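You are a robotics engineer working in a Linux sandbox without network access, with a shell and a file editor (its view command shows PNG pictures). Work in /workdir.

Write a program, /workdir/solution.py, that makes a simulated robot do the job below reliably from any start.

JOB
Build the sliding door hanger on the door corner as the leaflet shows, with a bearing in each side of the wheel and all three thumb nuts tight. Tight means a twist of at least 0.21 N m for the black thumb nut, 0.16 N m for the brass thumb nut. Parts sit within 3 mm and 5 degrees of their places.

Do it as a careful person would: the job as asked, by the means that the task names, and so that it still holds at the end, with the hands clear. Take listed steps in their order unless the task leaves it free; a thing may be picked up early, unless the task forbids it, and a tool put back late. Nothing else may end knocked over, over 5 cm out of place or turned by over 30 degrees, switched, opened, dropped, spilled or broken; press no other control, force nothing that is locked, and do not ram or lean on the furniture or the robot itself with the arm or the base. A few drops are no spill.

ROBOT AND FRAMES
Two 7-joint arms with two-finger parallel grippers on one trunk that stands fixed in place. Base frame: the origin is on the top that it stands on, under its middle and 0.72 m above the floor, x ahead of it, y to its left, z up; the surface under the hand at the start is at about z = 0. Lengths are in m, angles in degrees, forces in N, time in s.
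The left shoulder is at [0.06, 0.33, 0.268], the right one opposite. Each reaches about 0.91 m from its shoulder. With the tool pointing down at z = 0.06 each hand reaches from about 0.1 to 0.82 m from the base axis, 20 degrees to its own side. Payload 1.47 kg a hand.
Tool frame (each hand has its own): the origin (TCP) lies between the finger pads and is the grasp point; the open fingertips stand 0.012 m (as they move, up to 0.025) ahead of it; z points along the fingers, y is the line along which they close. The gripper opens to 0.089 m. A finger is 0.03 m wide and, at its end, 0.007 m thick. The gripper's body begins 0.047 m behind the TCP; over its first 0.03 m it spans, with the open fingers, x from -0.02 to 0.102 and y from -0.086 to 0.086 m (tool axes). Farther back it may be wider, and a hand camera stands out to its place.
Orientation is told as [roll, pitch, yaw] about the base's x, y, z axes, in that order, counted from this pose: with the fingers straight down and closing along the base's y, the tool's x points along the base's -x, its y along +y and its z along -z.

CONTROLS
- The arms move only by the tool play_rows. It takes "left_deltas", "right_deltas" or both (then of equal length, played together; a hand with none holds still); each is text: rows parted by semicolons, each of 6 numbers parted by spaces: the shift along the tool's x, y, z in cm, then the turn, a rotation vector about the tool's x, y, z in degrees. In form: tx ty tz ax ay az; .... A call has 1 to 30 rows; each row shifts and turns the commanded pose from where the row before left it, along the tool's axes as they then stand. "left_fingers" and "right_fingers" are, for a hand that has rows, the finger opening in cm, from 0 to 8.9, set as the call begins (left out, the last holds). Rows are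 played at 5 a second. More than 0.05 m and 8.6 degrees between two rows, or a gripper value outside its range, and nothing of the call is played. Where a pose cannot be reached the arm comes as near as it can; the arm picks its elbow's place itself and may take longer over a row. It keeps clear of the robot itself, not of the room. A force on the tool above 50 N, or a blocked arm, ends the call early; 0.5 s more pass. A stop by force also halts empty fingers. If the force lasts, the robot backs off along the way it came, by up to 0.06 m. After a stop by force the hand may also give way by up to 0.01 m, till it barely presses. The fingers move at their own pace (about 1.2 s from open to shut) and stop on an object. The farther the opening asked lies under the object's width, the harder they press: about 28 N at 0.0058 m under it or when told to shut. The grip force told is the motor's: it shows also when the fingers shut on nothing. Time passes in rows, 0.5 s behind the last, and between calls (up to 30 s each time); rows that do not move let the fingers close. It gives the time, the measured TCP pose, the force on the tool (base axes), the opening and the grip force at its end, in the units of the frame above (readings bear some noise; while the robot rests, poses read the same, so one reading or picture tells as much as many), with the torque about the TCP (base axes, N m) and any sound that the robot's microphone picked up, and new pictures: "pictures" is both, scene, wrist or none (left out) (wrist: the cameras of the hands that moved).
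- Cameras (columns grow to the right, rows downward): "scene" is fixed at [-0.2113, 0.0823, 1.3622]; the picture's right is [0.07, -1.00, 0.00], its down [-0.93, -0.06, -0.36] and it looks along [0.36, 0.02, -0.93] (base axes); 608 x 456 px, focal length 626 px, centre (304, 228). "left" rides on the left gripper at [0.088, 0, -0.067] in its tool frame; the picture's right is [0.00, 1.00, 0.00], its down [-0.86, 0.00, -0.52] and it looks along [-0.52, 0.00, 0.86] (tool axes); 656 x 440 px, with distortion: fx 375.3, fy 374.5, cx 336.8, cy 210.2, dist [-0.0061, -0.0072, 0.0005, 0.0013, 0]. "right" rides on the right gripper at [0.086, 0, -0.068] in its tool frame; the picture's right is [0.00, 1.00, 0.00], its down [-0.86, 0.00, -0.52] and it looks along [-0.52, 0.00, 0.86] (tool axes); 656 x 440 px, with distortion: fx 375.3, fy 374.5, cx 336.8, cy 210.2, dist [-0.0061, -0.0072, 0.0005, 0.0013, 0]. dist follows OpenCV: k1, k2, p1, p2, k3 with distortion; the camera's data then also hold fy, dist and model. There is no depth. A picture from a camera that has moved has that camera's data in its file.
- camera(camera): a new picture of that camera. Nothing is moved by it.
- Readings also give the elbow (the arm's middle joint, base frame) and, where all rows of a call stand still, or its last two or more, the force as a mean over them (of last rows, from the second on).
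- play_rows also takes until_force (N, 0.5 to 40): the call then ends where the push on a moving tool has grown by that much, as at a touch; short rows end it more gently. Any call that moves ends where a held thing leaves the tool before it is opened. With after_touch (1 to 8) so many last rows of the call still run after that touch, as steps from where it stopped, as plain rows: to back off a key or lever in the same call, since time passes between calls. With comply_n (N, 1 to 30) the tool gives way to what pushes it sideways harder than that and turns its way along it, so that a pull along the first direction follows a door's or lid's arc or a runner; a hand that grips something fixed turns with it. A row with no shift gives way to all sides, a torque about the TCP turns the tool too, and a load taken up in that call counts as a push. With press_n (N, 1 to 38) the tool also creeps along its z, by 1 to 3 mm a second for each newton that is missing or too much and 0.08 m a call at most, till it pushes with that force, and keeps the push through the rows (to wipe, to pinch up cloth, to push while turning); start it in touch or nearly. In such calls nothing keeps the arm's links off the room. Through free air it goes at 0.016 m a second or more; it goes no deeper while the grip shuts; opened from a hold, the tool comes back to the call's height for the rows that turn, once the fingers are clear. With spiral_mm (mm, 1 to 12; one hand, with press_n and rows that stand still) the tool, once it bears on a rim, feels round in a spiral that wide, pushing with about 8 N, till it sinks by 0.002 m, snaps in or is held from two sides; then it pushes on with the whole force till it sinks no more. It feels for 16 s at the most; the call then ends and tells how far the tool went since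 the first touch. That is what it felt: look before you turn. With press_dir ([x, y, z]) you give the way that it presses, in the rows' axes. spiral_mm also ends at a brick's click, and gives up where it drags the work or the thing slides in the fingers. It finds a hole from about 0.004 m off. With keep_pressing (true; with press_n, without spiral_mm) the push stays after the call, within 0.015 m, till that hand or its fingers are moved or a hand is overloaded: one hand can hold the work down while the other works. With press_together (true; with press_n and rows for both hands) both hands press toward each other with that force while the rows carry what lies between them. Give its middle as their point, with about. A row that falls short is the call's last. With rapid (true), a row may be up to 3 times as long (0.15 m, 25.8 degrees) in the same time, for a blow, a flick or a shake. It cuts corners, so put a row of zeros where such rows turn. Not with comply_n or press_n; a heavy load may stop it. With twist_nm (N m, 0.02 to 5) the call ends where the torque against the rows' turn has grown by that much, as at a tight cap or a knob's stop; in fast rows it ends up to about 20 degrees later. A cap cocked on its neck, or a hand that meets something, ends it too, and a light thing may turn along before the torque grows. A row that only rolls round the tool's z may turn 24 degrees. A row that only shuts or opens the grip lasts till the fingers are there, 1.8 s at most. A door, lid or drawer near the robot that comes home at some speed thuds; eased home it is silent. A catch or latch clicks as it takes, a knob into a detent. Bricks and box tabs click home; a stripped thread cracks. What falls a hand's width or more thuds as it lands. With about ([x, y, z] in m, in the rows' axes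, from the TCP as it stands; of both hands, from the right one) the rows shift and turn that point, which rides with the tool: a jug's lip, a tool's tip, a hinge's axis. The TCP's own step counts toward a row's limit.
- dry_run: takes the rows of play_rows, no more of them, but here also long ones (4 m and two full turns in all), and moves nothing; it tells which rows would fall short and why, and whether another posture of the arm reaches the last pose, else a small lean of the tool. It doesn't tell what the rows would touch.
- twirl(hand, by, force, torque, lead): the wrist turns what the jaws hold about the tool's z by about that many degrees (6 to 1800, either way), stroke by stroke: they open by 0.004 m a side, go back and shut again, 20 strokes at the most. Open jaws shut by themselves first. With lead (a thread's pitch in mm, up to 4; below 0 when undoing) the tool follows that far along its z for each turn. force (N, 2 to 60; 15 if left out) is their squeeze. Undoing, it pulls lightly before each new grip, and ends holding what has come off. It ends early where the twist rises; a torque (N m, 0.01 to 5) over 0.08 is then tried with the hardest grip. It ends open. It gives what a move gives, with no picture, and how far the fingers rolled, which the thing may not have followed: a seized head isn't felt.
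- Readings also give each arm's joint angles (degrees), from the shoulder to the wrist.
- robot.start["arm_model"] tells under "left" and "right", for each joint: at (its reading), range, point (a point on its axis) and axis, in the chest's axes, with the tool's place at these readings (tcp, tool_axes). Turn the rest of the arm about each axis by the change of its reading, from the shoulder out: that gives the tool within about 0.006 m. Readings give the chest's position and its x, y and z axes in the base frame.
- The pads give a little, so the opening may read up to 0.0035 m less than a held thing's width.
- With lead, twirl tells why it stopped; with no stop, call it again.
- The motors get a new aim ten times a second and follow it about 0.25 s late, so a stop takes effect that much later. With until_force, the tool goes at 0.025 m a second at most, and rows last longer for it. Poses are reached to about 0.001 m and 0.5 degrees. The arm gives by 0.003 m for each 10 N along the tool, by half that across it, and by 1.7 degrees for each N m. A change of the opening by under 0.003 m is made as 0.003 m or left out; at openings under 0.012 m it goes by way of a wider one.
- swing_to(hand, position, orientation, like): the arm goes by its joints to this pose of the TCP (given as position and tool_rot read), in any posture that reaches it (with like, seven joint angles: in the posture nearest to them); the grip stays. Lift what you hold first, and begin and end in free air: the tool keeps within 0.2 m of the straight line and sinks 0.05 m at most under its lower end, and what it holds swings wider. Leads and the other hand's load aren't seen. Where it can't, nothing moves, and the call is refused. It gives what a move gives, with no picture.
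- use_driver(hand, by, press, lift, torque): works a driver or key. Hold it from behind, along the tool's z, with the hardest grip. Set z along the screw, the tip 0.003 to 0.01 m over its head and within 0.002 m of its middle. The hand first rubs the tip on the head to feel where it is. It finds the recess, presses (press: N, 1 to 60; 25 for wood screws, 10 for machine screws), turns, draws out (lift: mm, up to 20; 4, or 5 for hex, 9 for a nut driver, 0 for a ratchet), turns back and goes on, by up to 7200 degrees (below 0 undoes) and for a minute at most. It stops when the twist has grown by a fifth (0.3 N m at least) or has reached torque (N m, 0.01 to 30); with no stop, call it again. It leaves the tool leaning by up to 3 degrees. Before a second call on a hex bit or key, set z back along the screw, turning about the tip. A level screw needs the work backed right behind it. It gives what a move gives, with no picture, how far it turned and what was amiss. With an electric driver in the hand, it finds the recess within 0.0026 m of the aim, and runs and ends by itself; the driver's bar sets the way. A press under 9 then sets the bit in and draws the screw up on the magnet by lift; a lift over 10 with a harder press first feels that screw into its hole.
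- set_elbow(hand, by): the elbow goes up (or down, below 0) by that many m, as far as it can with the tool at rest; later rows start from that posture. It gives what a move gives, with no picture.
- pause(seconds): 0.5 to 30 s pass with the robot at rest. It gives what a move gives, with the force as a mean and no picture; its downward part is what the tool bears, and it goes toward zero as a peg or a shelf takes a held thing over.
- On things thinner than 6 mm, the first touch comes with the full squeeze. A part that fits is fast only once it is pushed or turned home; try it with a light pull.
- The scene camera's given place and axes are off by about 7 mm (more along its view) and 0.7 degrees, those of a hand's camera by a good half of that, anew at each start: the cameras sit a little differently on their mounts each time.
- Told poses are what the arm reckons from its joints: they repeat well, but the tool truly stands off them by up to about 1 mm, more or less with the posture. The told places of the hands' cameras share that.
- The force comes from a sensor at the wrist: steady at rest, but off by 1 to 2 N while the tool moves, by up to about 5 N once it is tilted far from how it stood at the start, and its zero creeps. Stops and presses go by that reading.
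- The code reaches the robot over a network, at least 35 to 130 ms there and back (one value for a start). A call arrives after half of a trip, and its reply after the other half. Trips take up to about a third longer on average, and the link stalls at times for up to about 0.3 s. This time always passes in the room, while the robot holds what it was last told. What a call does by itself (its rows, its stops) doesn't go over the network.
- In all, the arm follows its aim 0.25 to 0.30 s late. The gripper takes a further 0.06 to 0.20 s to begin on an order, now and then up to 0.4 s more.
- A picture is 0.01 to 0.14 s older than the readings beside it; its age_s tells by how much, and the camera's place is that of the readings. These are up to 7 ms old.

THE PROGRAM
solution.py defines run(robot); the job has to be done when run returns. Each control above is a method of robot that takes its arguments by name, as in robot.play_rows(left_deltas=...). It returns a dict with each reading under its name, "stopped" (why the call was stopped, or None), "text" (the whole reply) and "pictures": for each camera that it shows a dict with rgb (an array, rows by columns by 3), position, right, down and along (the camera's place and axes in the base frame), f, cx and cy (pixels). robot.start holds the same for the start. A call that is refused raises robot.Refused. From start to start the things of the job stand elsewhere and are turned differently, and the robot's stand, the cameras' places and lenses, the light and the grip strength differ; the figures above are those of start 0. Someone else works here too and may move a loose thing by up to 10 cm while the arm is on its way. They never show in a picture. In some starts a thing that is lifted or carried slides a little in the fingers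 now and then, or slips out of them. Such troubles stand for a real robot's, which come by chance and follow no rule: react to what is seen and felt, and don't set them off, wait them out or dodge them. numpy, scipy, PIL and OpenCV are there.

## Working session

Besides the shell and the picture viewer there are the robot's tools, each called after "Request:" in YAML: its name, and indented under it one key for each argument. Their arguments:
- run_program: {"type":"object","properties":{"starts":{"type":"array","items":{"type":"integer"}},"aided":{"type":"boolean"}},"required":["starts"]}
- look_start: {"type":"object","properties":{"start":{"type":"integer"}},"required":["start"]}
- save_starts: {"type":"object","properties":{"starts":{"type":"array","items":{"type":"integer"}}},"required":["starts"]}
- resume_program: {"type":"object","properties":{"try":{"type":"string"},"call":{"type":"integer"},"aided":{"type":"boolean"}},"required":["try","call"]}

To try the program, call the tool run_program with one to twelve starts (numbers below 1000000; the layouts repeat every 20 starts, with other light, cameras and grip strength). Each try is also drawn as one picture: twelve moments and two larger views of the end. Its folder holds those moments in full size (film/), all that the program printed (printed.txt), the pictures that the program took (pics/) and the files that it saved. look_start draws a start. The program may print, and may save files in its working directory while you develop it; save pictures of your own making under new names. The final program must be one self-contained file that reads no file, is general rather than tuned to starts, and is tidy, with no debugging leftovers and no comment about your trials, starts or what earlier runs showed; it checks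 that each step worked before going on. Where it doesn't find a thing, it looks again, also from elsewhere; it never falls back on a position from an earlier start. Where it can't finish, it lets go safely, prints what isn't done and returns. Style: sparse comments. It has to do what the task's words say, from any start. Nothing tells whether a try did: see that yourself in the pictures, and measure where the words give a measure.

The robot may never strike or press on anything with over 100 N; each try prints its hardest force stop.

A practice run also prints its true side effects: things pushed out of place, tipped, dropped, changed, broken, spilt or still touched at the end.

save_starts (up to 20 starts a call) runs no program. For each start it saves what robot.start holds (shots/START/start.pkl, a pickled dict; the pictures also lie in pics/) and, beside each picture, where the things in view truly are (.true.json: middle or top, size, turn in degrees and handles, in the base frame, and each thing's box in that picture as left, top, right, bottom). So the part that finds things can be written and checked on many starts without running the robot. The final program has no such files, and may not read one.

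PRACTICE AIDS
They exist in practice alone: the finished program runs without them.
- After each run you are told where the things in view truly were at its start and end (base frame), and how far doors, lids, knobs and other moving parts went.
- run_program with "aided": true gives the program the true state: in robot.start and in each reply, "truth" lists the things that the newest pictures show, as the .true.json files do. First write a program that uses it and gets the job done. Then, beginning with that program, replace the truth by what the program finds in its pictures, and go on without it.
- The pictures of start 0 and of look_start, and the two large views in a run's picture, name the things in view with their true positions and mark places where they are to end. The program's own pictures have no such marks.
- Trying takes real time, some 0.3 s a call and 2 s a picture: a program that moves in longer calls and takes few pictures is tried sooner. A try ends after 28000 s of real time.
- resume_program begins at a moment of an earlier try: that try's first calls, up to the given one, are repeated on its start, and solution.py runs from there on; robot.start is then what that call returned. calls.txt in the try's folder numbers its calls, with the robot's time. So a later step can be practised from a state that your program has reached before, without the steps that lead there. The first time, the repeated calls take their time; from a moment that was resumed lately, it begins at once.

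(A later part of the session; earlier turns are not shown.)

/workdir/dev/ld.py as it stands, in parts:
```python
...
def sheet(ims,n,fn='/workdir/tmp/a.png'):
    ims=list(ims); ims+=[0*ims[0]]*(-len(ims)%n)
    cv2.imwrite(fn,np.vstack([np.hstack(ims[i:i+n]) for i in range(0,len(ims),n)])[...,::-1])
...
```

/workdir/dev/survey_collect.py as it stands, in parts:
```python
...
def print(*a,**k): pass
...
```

```bash
cd /workdir && cat dev/ld.py dev/base0.py dev/survey_collect.py dev/last.sh dev/par.sh tmp/t5.py
```

```text
import sys,glob,pickle,time
exec(''.join(open(f).read() for f in sorted(glob.glob('/workdir/src/[0-3]*.py'))))
np.set_printoptions(precision=2,suppress=True,linewidth=200)
def ldview(fn,eyes):
    r=pickle.load(open(fn,'rb')); h=list(r['pictures'])[0]; st=r['state']
    v=View(r['pictures'][h],eyes[h],Pose(np.array(st[h+'_position']),turn('xyz',st[h+'_tool_rot'])@FINGERS_DOWN),st[h+'_opening']); v.hand=h; v.truth=r.get('truth'); return v
def ldsurvey(s):
    eyes={'left':Eye(),'right':Eye()}
    return [ldview(f,eyes) for f in sorted(glob.glob('/workdir/data/%d/s*.pkl'%s))],eyes
def draw(v,items,k=1.5):
    im=cv2.resize(np.clip(v.image,0,255).astype(np.uint8),None,fx=k,fy=k,interpolation=cv2.INTER_CUBIC)
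    m=cv2.resize(v.usable,im.shape[1::-1],interpolation=cv2.INTER_NEAREST); im[m==0]=im[m==0]//2+np.array([0,0,90],np.uint8)
    for model,pose in items:
        for q in (v.visible(model,pose)[1]+.5)*k-.5:
            if abs(q).max()<5000: cv2.circle(im,(int(q[0]*16),int(q[1]*16)),14,(255,0,0),-1,cv2.LINE_AA,4)
    return im
def sheet(ims,n,fn='/workdir/tmp/a.png'):
    ims=list(ims); ims+=[0*ims[0]]*(-len(ims)%n)
    cv2.imwrite(fn,np.vstack([np.hstack(ims[i:i+n]) for i in range(0,len(ims),n)])[...,::-1])
def calib(s,verbose=False):
    vs,eyes=ldsurvey(s)
    for h in eyes: learn_cast([v for v in vs if v.hand==h])
    f0=find_fixture(vs); fs=[]
    for h in eyes:
        hv=[v for v in vs if v.hand==h]; f=calibrate(hv,f0); fs.append(f); e=eyes[h].error
        if verbose: print(s,h[0],f0.at[:2]*1e3,f0.yaw,f.at[:2]*1e3,round(f.yaw,2),e.at*1e3,np.degrees(Rotation.from_matrix(e.axes).as_rotvec()),np.array(support(hv,FIXTURE_EDGES,f)))
    f=level(*(fs[0].at+fs[1].at)/2,(fs[0].yaw+fs[1].yaw)/2)
    for v in vs: v.fixture=f
    return vs,f
def truths(s):
    T=[]
    L=[t for f in glob.glob('/workdir/data/%d/s*.pkl'%s) for t in pickle.load(open(f,'rb'))['truth']]
    for t in L:
        if not any(u['name']==t['name'] and np.linalg.norm(np.subtract(u['centre'],t['centre']))<0.01 for u in T): T.append(t)
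    return T
NAMES={'axle bolt':BOLT,'ball bearing':BEARING,'grooved wheel':WHEEL,'steel spacer':SPACER,'hanger strap':STRAP,'black washer':BLACK_WASHER,'brass washer':BRASS_WASHER,'black thumb nut':BLACK_NUT,'brass thumb nut':BRASS_NUT}
def prep(s):
    import os
    fn='/workdir/tmp/cal%d.pkl'%s
    if os.path.exists(fn):
        vs,eyes=ldsurvey(s); E,f,L=pickle.load(open(fn,'rb')); f=Pose(*f); L=Pose(*L)
        for h in eyes: eyes[h].error=Pose(*E[h][:2]); eyes[h].zoom,eyes[h].cast=E[h][2:]
    else:
        vs,f=calib(s); L=find_leaflet(vs,f)[0]
        pickle.dump(({v.hand:(v.eye.error.at,v.eye.error.axes,v.eye.zoom,v.eye.cast) for v in vs},(f.at,f.axes),(L.at,L.axes)),open(fn,'wb'))
    for v in vs: v.fixture=f; v.mask_fingers(0.003); v.mask(leaflet_corners(L))
    return vs,f,L
import numpy as np, cv2, pickle
from scipy.spatial.transform import Rotation as Rot
R0=np.diag([-1.,1,-1])
def rmat(rpy): return Rot.from_euler('xyz',rpy,degrees=True).as_matrix()@R0
SH={'left':np.array([0.06,0.33]),'right':np.array([0.06,-0.33])}
def az(h,p): return np.degrees(np.arctan2(p[1]-SH[h][1],p[0]-SH[h][0]))
class B:
    def __init__(s,robot):
        s.r=robot; s.last=robot.start; s.n=0; s.cmd={}
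        for h in ('left','right'): s.sync(h)
    def sync(s,h): s.cmd[h]=s.pose(h)
    def pose(s,h): return np.array(s.last[h+'_position']),rmat(s.last[h+'_tool_rot'])
    def rows(s,h,poses):
        p0,Ra=s.cmd[h]; out=[]
        for p,R in poses:
            out.append(list(Ra.T@(p-p0)*100)+list(np.degrees(Rot.from_matrix(Ra.T@R).as_rotvec()))); p0,Ra=p,R
        return out
    def play(s,h,poses,f=None,**k):
        for i in range(0,len(poses),30):
            rows=s.rows(h,poses[i:i+30])
            a={h+'_deltas':';'.join(' '.join('%.4f'%v for v in r) for r in rows)}
            if f is not None: a[h+'_fingers']=f*100
            s.last=s.r.play_rows(**a,**k); s.cmd[h]=poses[i:i+30][-1]
            if s.last['stopped']: print('STOP',s.last['stopped'][:110]); s.sync(h); break
        return s.last
    def rep(s,h,tag=''):
        r=s.last
        print(tag,h,'cmd',np.round(s.cmd[h][0],4),'err mm',np.round((np.array(r[h+'_position'])-s.cmd[h][0])*1e3,1),r[h+'_tool_rot'],'j',r[h+'_joint angles'],'F',r[h+'_force'],'T',r[h+'_torque'],r[h+'_opening'],r[h+'_finger_force'],'t',r['clock'])
    def move(s,h,p,yaw=None,f=None,step=0.045,tilt=(0,0),quiet=False,**k):
        p0,Ra=s.cmd[h]; p=np.array(p,float)
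        e0=Rot.from_matrix(Ra@R0).as_euler('xyz',degrees=True)
        if yaw is None: yaw=e0[2]
        j7=s.last[h+'_joint angles'][6]
        rel0=(e0[2]-az(h,p0))%360; relj=180+j7 if h=='left' else 180-j7
        rel0+=360*round((relj-rel0)/360)
        rel1=(yaw-az(h,p))%360
        y0=rel0+az(h,p0); y1=rel1+az(h,p)
        if abs((yaw-e0[2]+180)%360-180)<1e-3 and np.linalg.norm(p-p0)<0.1: y1=y0
        n=int(max(1,np.ceil(np.linalg.norm(p-p0)/step),np.ceil((abs(y1-y0)+abs(tilt[0]-e0[0])+abs(tilt[1]-e0[1]))/8)))
        poses=[(p0+(p-p0)*t,rmat([e0[0]+(tilt[0]-e0[0])*t,e0[1]+(tilt[1]-e0[1])*t,y0+(y1-y0)*t])) for t in np.arange(1,n+1)/n]
        r=s.play(h,poses,f,**k)
        if not quiet: s.rep(h)
        return r
    def still(s,h,n=1,f=None,**k):
        r=s.play(h,[s.cmd[h]]*n,f,**k); s.rep(h,'still'); return r
    def snap(s,h,name):
        r=s.r.camera(camera=h)
        r=dict(r); r['state']={k:v for k,v in s.last.items() if k!='pictures'}
        pickle.dump(r,open(name+'.pkl','wb'))
        return r
    def fine(s,h,p,yaw=None):
        s.move(h,p,yaw,quiet=True)
        for i in range(3):
            e=np.array(p)-s.last[h+'_position']
            if np.abs(e[:2]).max()<0.00025: break
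            s.move(h,s.cmd[h][0]+e*[1,1,0],quiet=True)
        print('fine',i,np.round((np.array(s.last[h+'_position'])-p)*1e3,1),s.last[h+'_tool_rot'])
    def truth(s,name,h=None):
        if h: t=s.r.camera(camera=h)['truth']
        else: t=s.last['truth']
        o=[(x['centre'],x['yaw'],x['tilt'],x['foot_top_z']) for x in t if x['name']==name]
        print('TRUTH',name,o); return o
    def down(s,h,z,F=3,step=0.001,**k):
        p=s.cmd[h][0].copy(); p[2]=z
        r=s.move(h,p,step=step,until_force=F,**k); s.txt(); return r
    def txt(s):
        print('   TXT',[l for l in s.last['text'].split('\n') if not l.startswith(('left_','right_','chest','clock','right joints','left joints','stopped in row','truth'))])
    def pick(s,h,xy,ztip,w,yaw,name,zs=0.12):
        s.move(h,(xy[0],xy[1],zs),yaw,f=min(0.089,w+0.02),quiet=True)
        z=ztip+tip(w)
        s.move(h,(xy[0],xy[1],z+0.035),quiet=True); s.snap(h,name+'_pre')
        s.fine(h,(xy[0],xy[1],z+0.02))
        s.move(h,(xy[0],xy[1],z),step=0.005)
        s.still(h,2,f=max(0,w-0.008)); s.txt()
        s.move(h,(xy[0],xy[1],zs),step=0.02); s.snap(h,name+'_held')
def tip(w): return np.interp(w,[0,0.012,0.026,0.035,0.05,0.07,0.089],[0.0245,0.0252,0.0251,0.0247,0.0228,0.0186,0.0123])
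def tpick(b,h,name,near,ztip,w,yaw,tag,zs=0.13,sq=0.008):
    xy=np.array(near)
    b.move(h,(xy[0],xy[1],zs),yaw,f=min(0.089,w+0.02),quiet=True)
    for i in range(5):
        b.play(h,[b.cmd[h]]*3)
        t=[x for x in b.r.camera(camera=h)['truth'] if x['name']==name]
        c=min((np.array(x['centre'][:2]) for x in t),key=lambda c:np.linalg.norm(c-xy))
        if np.linalg.norm(c-xy)<0.002 and i>0: break
        xy=c; b.move(h,(xy[0],xy[1],ztip+0.06),quiet=True)
    b.snap(h,tag+'_pre')
    z=ztip+tip(w)
    b.move(h,(xy[0],xy[1],z),step=0.01)
    b.still(h,2,f=max(0,w-sq)); b.txt()
    b.move(h,(xy[0],xy[1],zs),step=0.02,quiet=True); b.snap(h,tag+'_held')
def home(b,h,p,yaw):
    a=az(h,p); rel=(yaw-a)%360; sg=1 if h=='right' else -1
    b.last=b.r.swing_to(hand=h,position=list(p),orientation=[0,0,yaw],like=[sg*a,5,0,120,0,55,sg*(180-rel)]); b.cmd[h]=(np.array(p,float),rmat([0,0,yaw])); b.rep(h,'swing')
def spiral(b,h,n=8,mm=3):
    b.still(h,2,press_n=n,spiral_mm=mm); b.txt(); b.sync(h)
import numpy as np, cv2, pickle
from scipy.spatial.transform import Rotation as Rot
R0=np.diag([-1.,1,-1])
def rmat(rpy): return Rot.from_euler('xyz',rpy,degrees=True).as_matrix()@R0
SH={'left':np.array([0.06,0.33]),'right':np.array([0.06,-0.33])}
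def az(h,p): return np.degrees(np.arctan2(p[1]-SH[h][1],p[0]-SH[h][0]))
class B:
    def __init__(s,robot):
        s.r=robot; s.last=robot.start; s.n=0; s.cmd={}
        for h in ('left','right'): s.sync(h)
    def sync(s,h): s.cmd[h]=s.pose(h)
    def pose(s,h): return np.array(s.last[h+'_position']),rmat(s.last[h+'_tool_rot'])
    def rows(s,h,poses):
        p0,Ra=s.cmd[h]; out=[]
        for p,R in poses:
            out.append(list(Ra.T@(p-p0)*100)+list(np.degrees(Rot.from_matrix(Ra.T@R).as_rotvec()))); p0,Ra=p,R
        return out
    def play(s,h,poses,f=None,**k):
        for i in range(0,len(poses),30):
            rows=s.rows(h,poses[i:i+30])
            a={h+'_deltas':';'.join(' '.join('%.4f'%v for v in r) for r in rows)}
            if f is not None: a[h+'_fingers']=f*100
            s.last=s.r.play_rows(**a,**k); s.cmd[h]=poses[i:i+30][-1]
            if s.last['stopped']: print('STOP',s.last['stopped'][:110]); s.sync(h); break
        return s.last
    def rep(s,h,tag=''):
        r=s.last
        print(tag,h,'cmd',np.round(s.cmd[h][0],4),'err mm',np.round((np.array(r[h+'_position'])-s.cmd[h][0])*1e3,1),r[h+'_tool_rot'],'j',r[h+'_joint angles'],'F',r[h+'_force'],'T',r[h+'_torque'],r[h+'_opening'],r[h+'_finger_force'],'t',r['clock'])
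    def move(s,h,p,yaw=None,f=None,step=0.045,tilt=(0,0),quiet=False,**k):
        p0,Ra=s.cmd[h]; p=np.array(p,float)
        e0=Rot.from_matrix(Ra@R0).as_euler('xyz',degrees=True)
        if yaw is None: yaw=e0[2]
        j7=s.last[h+'_joint angles'][6]
        rel0=(e0[2]-az(h,p0))%360; relj=180+j7 if h=='left' else 180-j7
        rel0+=360*round((relj-rel0)/360)
        rel1=(yaw-az(h,p))%360
        y0=rel0+az(h,p0); y1=rel1+az(h,p)
        if abs((yaw-e0[2]+180)%360-180)<1e-3 and np.linalg.norm(p-p0)<0.1: y1=y0
        n=int(max(1,np.ceil(np.linalg.norm(p-p0)/step),np.ceil((abs(y1-y0)+abs(tilt[0]-e0[0])+abs(tilt[1]-e0[1]))/8)))
        poses=[(p0+(p-p0)*t,rmat([e0[0]+(tilt[0]-e0[0])*t,e0[1]+(tilt[1]-e0[1])*t,y0+(y1-y0)*t])) for t in np.arange(1,n+1)/n]
        r=s.play(h,poses,f,**k)
        if not quiet: s.rep(h)
        return r
    def still(s,h,n=1,f=None,**k):
        r=s.play(h,[s.cmd[h]]*n,f,**k); s.rep(h,'still'); return r
    def snap(s,h,name):
        r=s.r.camera(camera=h)
        r=dict(r); r['state']={k:v for k,v in s.last.items() if k!='pictures'}
        pickle.dump(r,open(name+'.pkl','wb'))
        return r
    def fine(s,h,p,yaw=None):
        s.move(h,p,yaw,quiet=True)
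        for i in range(3):
            e=np.array(p)-s.last[h+'_position']
            if np.abs(e[:2]).max()<0.00025: break
            s.move(h,s.cmd[h][0]+e*[1,1,0],quiet=True)
        print('fine',i,np.round((np.array(s.last[h+'_position'])-p)*1e3,1),s.last[h+'_tool_rot'])
    def truth(s,name,h=None):
        if h: t=s.r.camera(camera=h)['truth']
        else: t=s.last['truth']
        o=[(x['centre'],x['yaw'],x['tilt'],x['foot_top_z']) for x in t if x['name']==name]
        print('TRUTH',name,o); return o
    def down(s,h,z,F=3,step=0.001,**k):
        p=s.cmd[h][0].copy(); p[2]=z
        r=s.move(h,p,step=step,until_force=F,**k); s.txt(); return r
    def txt(s):
        print('   TXT',[l for l in s.last['text'].split('\n') if not l.startswith(('left_','right_','chest','clock','right joints','left joints','stopped in row','truth'))])
    def pick(s,h,xy,ztip,w,yaw,name,zs=0.12):
        s.move(h,(xy[0],xy[1],zs),yaw,f=min(0.089,w+0.02),quiet=True)
        z=ztip+tip(w)
        s.move(h,(xy[0],xy[1],z+0.035),quiet=True); s.snap(h,name+'_pre')
        s.fine(h,(xy[0],xy[1],z+0.02))
        s.move(h,(xy[0],xy[1],z),step=0.005)
        s.still(h,2,f=max(0,w-0.008)); s.txt()
        s.move(h,(xy[0],xy[1],zs),step=0.02); s.snap(h,name+'_held')
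def tip(w): return np.interp(w,[0,0.012,0.026,0.035,0.05,0.07,0.089],[0.0245,0.0252,0.0251,0.0247,0.0228,0.0186,0.0123])
def tpick(b,h,name,near,ztip,w,yaw,tag,zs=0.13,sq=0.008):
    xy=np.array(near)
    b.move(h,(xy[0],xy[1],zs),yaw,f=min(0.089,w+0.02),quiet=True)
    for i in range(5):
        b.play(h,[b.cmd[h]]*3)
        t=[x for x in b.r.camera(camera=h)['truth'] if x['name']==name]
        c=min((np.array(x['centre'][:2]) for x in t),key=lambda c:np.linalg.norm(c-xy))
        if np.linalg.norm(c-xy)<0.002 and i>0: break
        xy=c; b.move(h,(xy[0],xy[1],ztip+0.06),quiet=True)
    b.snap(h,tag+'_pre')
    z=ztip+tip(w)
    b.move(h,(xy[0],xy[1],z),step=0.01)
    b.still(h,2,f=max(0,w-sq)); b.txt()
    b.move(h,(xy[0],xy[1],zs),step=0.02,quiet=True); b.snap(h,tag+'_held')
def home(b,h,p,yaw):
    a=az(h,p); rel=(yaw-a)%360; sg=1 if h=='right' else -1
    b.last=b.r.swing_to(hand=h,position=list(p),orientation=[0,0,yaw],like=[sg*a,5,0,120,0,55,sg*(180-rel)]); b.cmd[h]=(np.array(p,float),rmat([0,0,yaw])); b.rep(h,'swing')
def spiral(b,h,n=8,mm=3):
    b.still(h,2,press_n=n,spiral_mm=mm); b.txt(); b.sync(h)
def print(*a,**k): pass
def run(robot):
    b=B(robot)
    def spin(h,rel):
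        p,R=b.cmd[h]; y0=Rot.from_matrix(R@R0).as_euler('xyz',degrees=True)[2]
        d=rel-(y0-az(h,p))%360; n=int(np.ceil(abs(d)/23))
        if n: b.play(h,[(p,rmat([0,0,y0+d*(i+1)/n])) for i in range(n)]+[(p,rmat([0,0,y0+d]))])
    def sw(h,p,rel):
        try: home(b,h,p,(rel+az(h,p)+180)%360-180)
        except robot.Refused as e: print('REFUSED',e); b.move(h,p,rel+az(h,p))
    k=0
    sw('left',(0.32,0.44,0.32),45); sw('right',(0.32,-0.44,0.32),45)
    for h,s in (('right',-1),('left',1)):
        b.move(h,(0.32,s*0.42,0.30))
        for rel in (45,135,225,315): spin(h,rel); b.snap(h,'s%02d_%s'%(k,h)); k+=1
        p=(0.34,s*0.11,0.30); b.move(h,p,315+az(h,p))
        for rel in (315,225,135,45): spin(h,rel); b.snap(h,'s%02d_%s'%(k,h)); k+=1
        p=(0.47,s*0.08,0.31); b.move(h,p,180); b.still(h); b.snap(h,'s%02d_%s'%(k,h)); k+=1
        b.move(h,(0.30,s*0.52,0.30),180+az(h,(0.30,s*0.52)))
#!/bin/bash
d=$(ls -d /workdir/runs/* | tail -1); echo $d; sed -E 's/ j \[[^]]*\]//; s/err mm//' $d/printed.txt | cut -c1-${1:-240}
#!/bin/bash
# par.sh script args... : split args over two processes
s=$1; shift; a=("$@"); n=${#a[@]}; h=$(((n+1)/2))
OMP_NUM_THREADS=1 OPENBLAS_NUM_THREADS=1 python $s ${a[@]:0:$h} > /workdir/tmp/o1.txt 2>&1 &
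OMP_NUM_THREADS=1 OPENBLAS_NUM_THREADS=1 python $s ${a[@]:$h} > /workdir/tmp/o2.txt 2>&1; wait; cat /workdir/tmp/o1.txt /workdir/tmp/o2.txt
exec(open('/workdir/dev/ld.py').read())
for s in map(int,sys.argv[1:]):
    vs,f,L=prep(s); t0=time.time(); P=find_parts(vs,Map(),f)
    if s==102: P=find_parts(vs,Map(),f,(BLACK_NUT,),True); print([(p.kind.name,p.pose.at,p.pose.axes[:,2],round(p.pose.tilt),round(p.score,2)) for p in P]); print(time.time()-t0); continue
    T=[t for t in truths(s) if t['name'] in NAMES]; line=''
    for t in sorted(T,key=lambda t:t['name']):
        k=NAMES[t['name']]
        near=[p for p in P if np.linalg.norm(p.pose.at-t['centre'])<0.005 and p.kind is k]
        line+=' %s %s'%(k.name[:3]+k.name.split()[-1][0], '%d'%(near[0].score*100)+('(%.1f)'%wrap(near[0].pose.yaw-t['yaw']-90,60 if k is BOLT else 360) if k in(BOLT,STRAP) else '') if near else 'MISS')
        if near: P.remove(near[0])
    print(s,line,'| F',[(p.kind.name,int(p.score*100),np.round(p.pose.at,2).tolist()) for p in P[:1]],len(P),round(time.time()-t0))
```

```bash
cd /workdir && ls runs runs/*/ | head -120; python -c "
import json;print(json.dumps(json.load(open('shots/0/pics/000_scene.true.json')),indent=0)[:3000])" 2>/dev/null | tr '\n' ' '; ls shots/0 shots/0/pics
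```

```text
runs:
002_start2
003_start0
004_start0
005_start0
006_start0
007_start0
008_start0
009_start0
010_start100
010_start101
010_start102
010_start103
010_start104
010_start105
010_start106
010_start107
010_start108
010_start109
010_start110
010_start111
011_start112
011_start113
011_start114
011_start115
011_start116
011_start117
011_start118
011_start119
012_start0

runs/002_start2/:
pics

runs/003_start0/:
a.pkl
b.pkl
c.pkl
calls.txt
d.pkl
e.pkl
f.pkl
film
film.png
g.pkl
leaf_17_-4.pkl
leaf_17_16.pkl
leaf_27_-4.pkl
leaf_27_16.pkl
pics
printed.txt
solution.py

runs/004_start0/:
cal00.pkl
cal01.pkl
cal02.pkl
cal03.pkl
cal04.pkl
cal05.pkl
cal06.pkl
cal07.pkl
cal08.pkl
cal09.pkl
cal10.pkl
cal11.pkl
cal12.pkl
cal13.pkl
cal14.pkl
cal15.pkl
cal16.pkl
cal17.pkl
calls.txt
film
film.png
fing00.pkl
fing12.pkl
fing26.pkl
fing35.pkl
fing50.pkl
fing70.pkl
fing89.pkl
pics
printed.txt
solution.py

runs/005_start0/:
b1_held.pkl
b1_over.pkl
b1_pre.pkl
bolt_done.pkl
bolt_held.pkl
bolt_in.pkl
bolt_over.pkl
bolt_pre.pkl
calls.txt
film
film.png
pics
printed.txt
solution.py

runs/006_start0/:
calls.txt
film
film.png
pics
printed.txt
solution.py

runs/007_start0/:
b1_done.pkl
b1_held.pkl
b1_over.pkl
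b1_pre.pkl
b2_done.pkl
b2_held.pkl
b2_over.pkl
b2_pre.pkl
bolt_done.pkl
{ "time_s": 0.0, "things": [ { "name": "axle bolt", "centre": [ 0.165, -0.184, 0.03 ], "size": [ 0.017, 0.02, 0.061 ], "yaw": -15.0, "tilt": 0, "foot_top_z": [ 0.0, 0.061 ], "box": [ 428, 290, 439, 303 ] }, { "name": "ball bearing", "centre": [ 0.442, -0.113, 0.004 ], "size": [ 0.026, 0.026, 0.008 ], "yaw": 141.0, "tilt": 0, "foot_top_z": [ 0.0, 0.008 ], "box": [ 395, 178, 406, 190 ] }, { "name": "ball bearing", "centre": [ 0.102, 0.029, 0.004 ], "size": [ 0.026, 0.026, 0.008 ], "yaw": 156.0, "tilt": 0, "foot_top_z": [ 0.0, 0.008 ], "box": [ 329, 315, 341, 327 ] }, { "name": "grooved wheel", "centre": [ 0.212, -0.007, 0.011 ], "size": [ 0.058, 0.058, 0.022 ], "yaw": -65.0, "tilt": 0, "foot_top_z": [ 0.0, 0.022 ], "box": [ 340, 259, 367, 286 ] }, { "name": "steel spacer", "centre": [ 0.443, -0.228, 0.005 ], "size": [ 0.018, 0.018, 0.01 ], "yaw": -43.0, "tilt": 0, "foot_top_z": [ 0.0, 0.01 ], "box": [ 445, 182, 453, 190 ] }, { "name": "hanger strap", "centre": [ 0.238, 0.22, 0.021 ], "size": [ 0.245, 0.04, 0.005 ], "yaw": -87.0, "tilt": 0, "foot_top_z": [ 0.018, 0.023 ], "box": [ 227, 246, 308, 264 ] }, { "name": "black washer", "centre": [ 0.357, 0.483, 0.024 ], "size": [ 0.026, 0.026, 0.003 ], "yaw": -83.0, "tilt": 0, "foot_top_z": [ 0.022, 0.025 ], "box": [ 139, 195, 151, 205 ] }, { "name": "black washer", "centre": [ 0.364, 0.424, 0.024 ], "size": [ 0.026, 0.026, 0.003 ], "yaw": -83.0, "tilt": 0, "foot_top_z": [ 0.022, 0.025 ], "box": [ 165, 193, 177, 204 ] }, { "name": "brass washer", "centre": [ 0.372, 0.364, 0.024 ], "size": [ 0.03, 0.03, 0.003 ], "yaw": -83.0, "tilt": 0, "foot_top_z": [ 0.022, 0.025 ], "box": [ 190, 191, 203, 203 ] }, { "name": "black thumb nut", "centre": [ 0.565, 0.332, 0.006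 ], "size": [ 0.028, 0.028, 0.012 ], "yaw": -42.0, "tilt": 0, "foot_top_z": [ 0.0, 0.012 ], "box": [ 214, 123, 226, 134 ] }, { "name": "black thumb nut", "centre": [ 0.543, 0.123, 0.006 ], "size": [ 0.028, 0.028, 0.012 ], "yaw": 76.0, "tilt": 0, "foot_top_z": [ 0.0, 0.012 ], "box": [ 298, 135, 310, 141 ] }, { "name": "brass thumb nut", "centre": [ 0.417, 0.397, 0.018 ], "size": [ 0.032, 0.032, 0.012 ], "yaw": -73.0, "tilt": 0, "foot_top_z": [ 0.012, 0.024 ], "box": [ 178, 173, 193, 186 ] }, { "name": "leaflet", "centre": [ 0.677, 0.063, 0.133 ], "size": [ 0.42, 0.193, 0.265 ], "yaw": -90.0, "tilt": 0, "foot_top_z": [ 0.0, 0.265 ], "box": [ 240, 3, 434, 133 ] }, { "name": "washer board", "centre": [ 0.404, 0.429, 0.014 ], "size": [ 0.18, 0.15, 0.028 ], "yaw": -83.0, "tilt": 0, "foot_top_z": [ 0.0, 0.028 ], "box": [ 133, 155, 211, 215 ] }, { "name": "tape measure", "centre": [ 0.73, 0.6, 0.033 ], "size": [ 0.072, 0.032, 0.067 ], "yaw": -101.0, "tilt": 1, "foot_top_z": [ 0.0, 0.067 ], "box": [ 123, 49, 132, 74 ] } ] } shots/0:
pics
start.pkl

shots/0/pics:
000_left.json
000_left.png
000_left.true.json
000_right.json
000_right.png
000_right.true.json
000_scene.json
000_scene.png
000_scene.true.json
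```

View /workdir/start0/pics/000_scene.png

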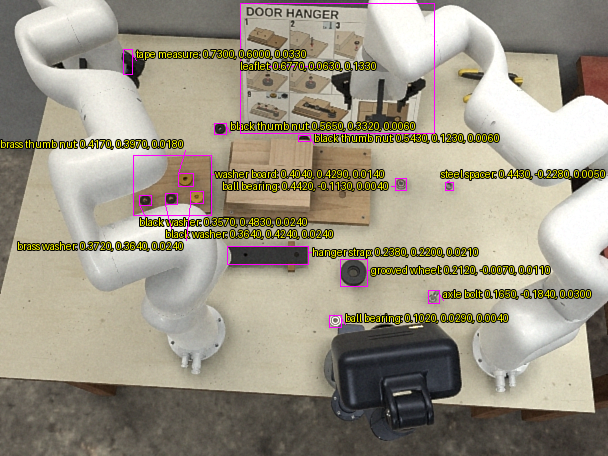

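```bash
cd /workdir && ls runs/007_start0 runs/008_start0 runs/009_start0 | tr '\n' ' '; cat > tmp/v1.py <<'E'
exec(open('/workdir/dev/ld.py').read())
ims=[]
for n in ['bolt_pre','bolt_held','bolt_over','b1_pre','b1_held','b1_over','b2_over','b2_done','bolt_done']:
    r=pickle.load(open('runs/007_start0/%s.pkl'%n,'rb')); h=list(r['pictures'])[0]
    im=r['pictures'][h]['rgb'].copy(); cv2.putText(im,n+' '+str(r['state'][h+'_position']),(5,20),0,0.6,(255,0,0),2); ims.append(im)
sheet(ims,3)
E
python tmp/v1.py; tail -32 runs/007_start0/solution.py; cat runs/007_start0/calls.txt | head -20
```

```text
runs/007_start0: b1_done.pkl b1_held.pkl b1_over.pkl b1_pre.pkl b2_done.pkl b2_held.pkl b2_over.pkl b2_pre.pkl bolt_done.pkl bolt_held.pkl bolt_in.pkl bolt_over.pkl bolt_pre.pkl calls.txt film film.png pics printed.txt solution.py w_done.pkl w_over.pkl wheel_held.pkl wheel_pre.pkl  runs/008_start0: bw_done.pkl bw_held.pkl bw_over.pkl bw_pre.pkl calls.txt film film.png n1_held.pkl n1_over.pkl n1_pre.pkl pics printed.txt solution.py sp_done.pkl sp_held.pkl sp_over.pkl sp_pre.pkl strap_done.pkl strap_held.pkl strap_over.pkl strap_pre.pkl w1_done.pkl w1_held.pkl w1_over.pkl w1_pre.pkl w2_done.pkl w2_held.pkl w2_over.pkl w2_pre.pkl  runs/009_start0: calls.txt film film.png n1_tight.pkl pics printed.txt solution.py def home(b,h,p,yaw):
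    a=az(h,p); rel=(yaw-a)%360; sg=1 if h=='right' else -1
    b.last=b.r.swing_to(hand=h,position=list(p),orientation=[0,0,yaw],like=[sg*a,5,0,120,0,55,sg*(180-rel)]); b.cmd[h]=(np.array(p,float),rmat([0,0,yaw])); b.rep(h,'swing')
def spiral(b,h,n=8,mm=3):
    b.still(h,2,press_n=n,spiral_mm=mm); b.txt(); b.sync(h)
def run(robot):
    b=B(robot); h='right'
    PX,PY=0.3999,0.0251
    tpick(b,h,'axle bolt',(0.165,-0.184),0.030,0.010,-105,'bolt')
    home(b,h,(PX,PY,0.2),-120)
    b.move(h,(PX,PY,0.08)); b.snap(h,'bolt_over')
    b.down(h,0.062,F=4); b.truth('axle bolt',h); b.snap(h,'bolt_in')
    b.still(h,2,f=0.03)
    b.move(h,(PX,PY,0.13)); b.truth('axle bolt',h); b.snap(h,'bolt_done')
    tpick(b,h,'ball bearing',(0.442,-0.113),0.002,0.026,-120,'b1')
    b.move(h,(PX,PY,0.13),-120); b.move(h,(PX,PY,0.108)); b.snap(h,'b1_over'); b.truth('ball bearing',h)
    r=b.down(h,0.09,F=3); b.truth('ball bearing',h); b.truth('axle bolt',h)
    if r['stopped']: spiral(b,h); b.truth('ball bearing',h); b.truth('axle bolt',h)
    r=b.down(h,0.04,F=5,step=0.003); b.truth('ball bearing',h); b.truth('axle bolt',h)
    b.still(h,2,f=0.04); b.move(h,(PX,PY,0.13)); b.truth('ball bearing',h); b.snap(h,'b1_done')
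    tpick(b,h,'grooved wheel',(0.212,-0.007),0.002,0.058,-120,'wheel')
    b.move(h,(PX,PY,0.13),-120); b.move(h,(PX,PY,0.105)); b.snap(h,'w_over'); b.truth('grooved wheel',h)
    r=b.down(h,0.06,F=3,step=0.003); b.truth('grooved wheel',h)
    r=b.down(h,0.035,F=3); b.truth('grooved wheel',h); b.truth('axle bolt',h)
    spiral(b,h,n=15); b.truth('grooved wheel',h); b.truth('axle bolt',h); b.truth('ball bearing',h)
    b.still(h,2,f=0.072); b.move(h,(PX,PY,0.13)); b.truth('grooved wheel',h); b.snap(h,'w_done')
    tpick(b,h,'ball bearing',(0.102,0.029),0.004,0.026,-60,'b2')
    b.move(h,(PX,PY,0.13),-120); b.move(h,(PX,PY,0.11)); b.snap(h,'b2_over'); b.truth('ball bearing',h)
    r=b.down(h,0.09,F=3); b.truth('ball bearing',h); b.truth('axle bolt',h)
    if r['stopped']: spiral(b,h); b.truth('ball bearing',h); b.truth('axle bolt',h)
    r=b.down(h,0.055,F=5,step=0.003); b.truth('ball bearing',h); b.truth('axle bolt',h)
    b.still(h,2,f=0.04); b.move(h,(PX,PY,0.13)); b.truth('ball bearing',h); b.truth('grooved wheel',h); b.snap(h,'b2_done')
1 3.4 s play_rows
2 4.6 s play_rows
3 4.7 s camera
4 6.8 s play_rows
5 8.0 s play_rows
6 8.1 s camera
7 8.1 s camera
8 9.5 s play_rows
9 11.1 s play_rows
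10 12.5 s play_rows
11 12.6 s camera
12 15.3 s swing_to
13 16.5 s play_rows
14 16.6 s camera
15 19.9 s play_rows
16 20.0 s camera
17 20.0 s camera
18 21.4 s play_rows
19 22.4 s play_rows
20 22.5 s camera
```

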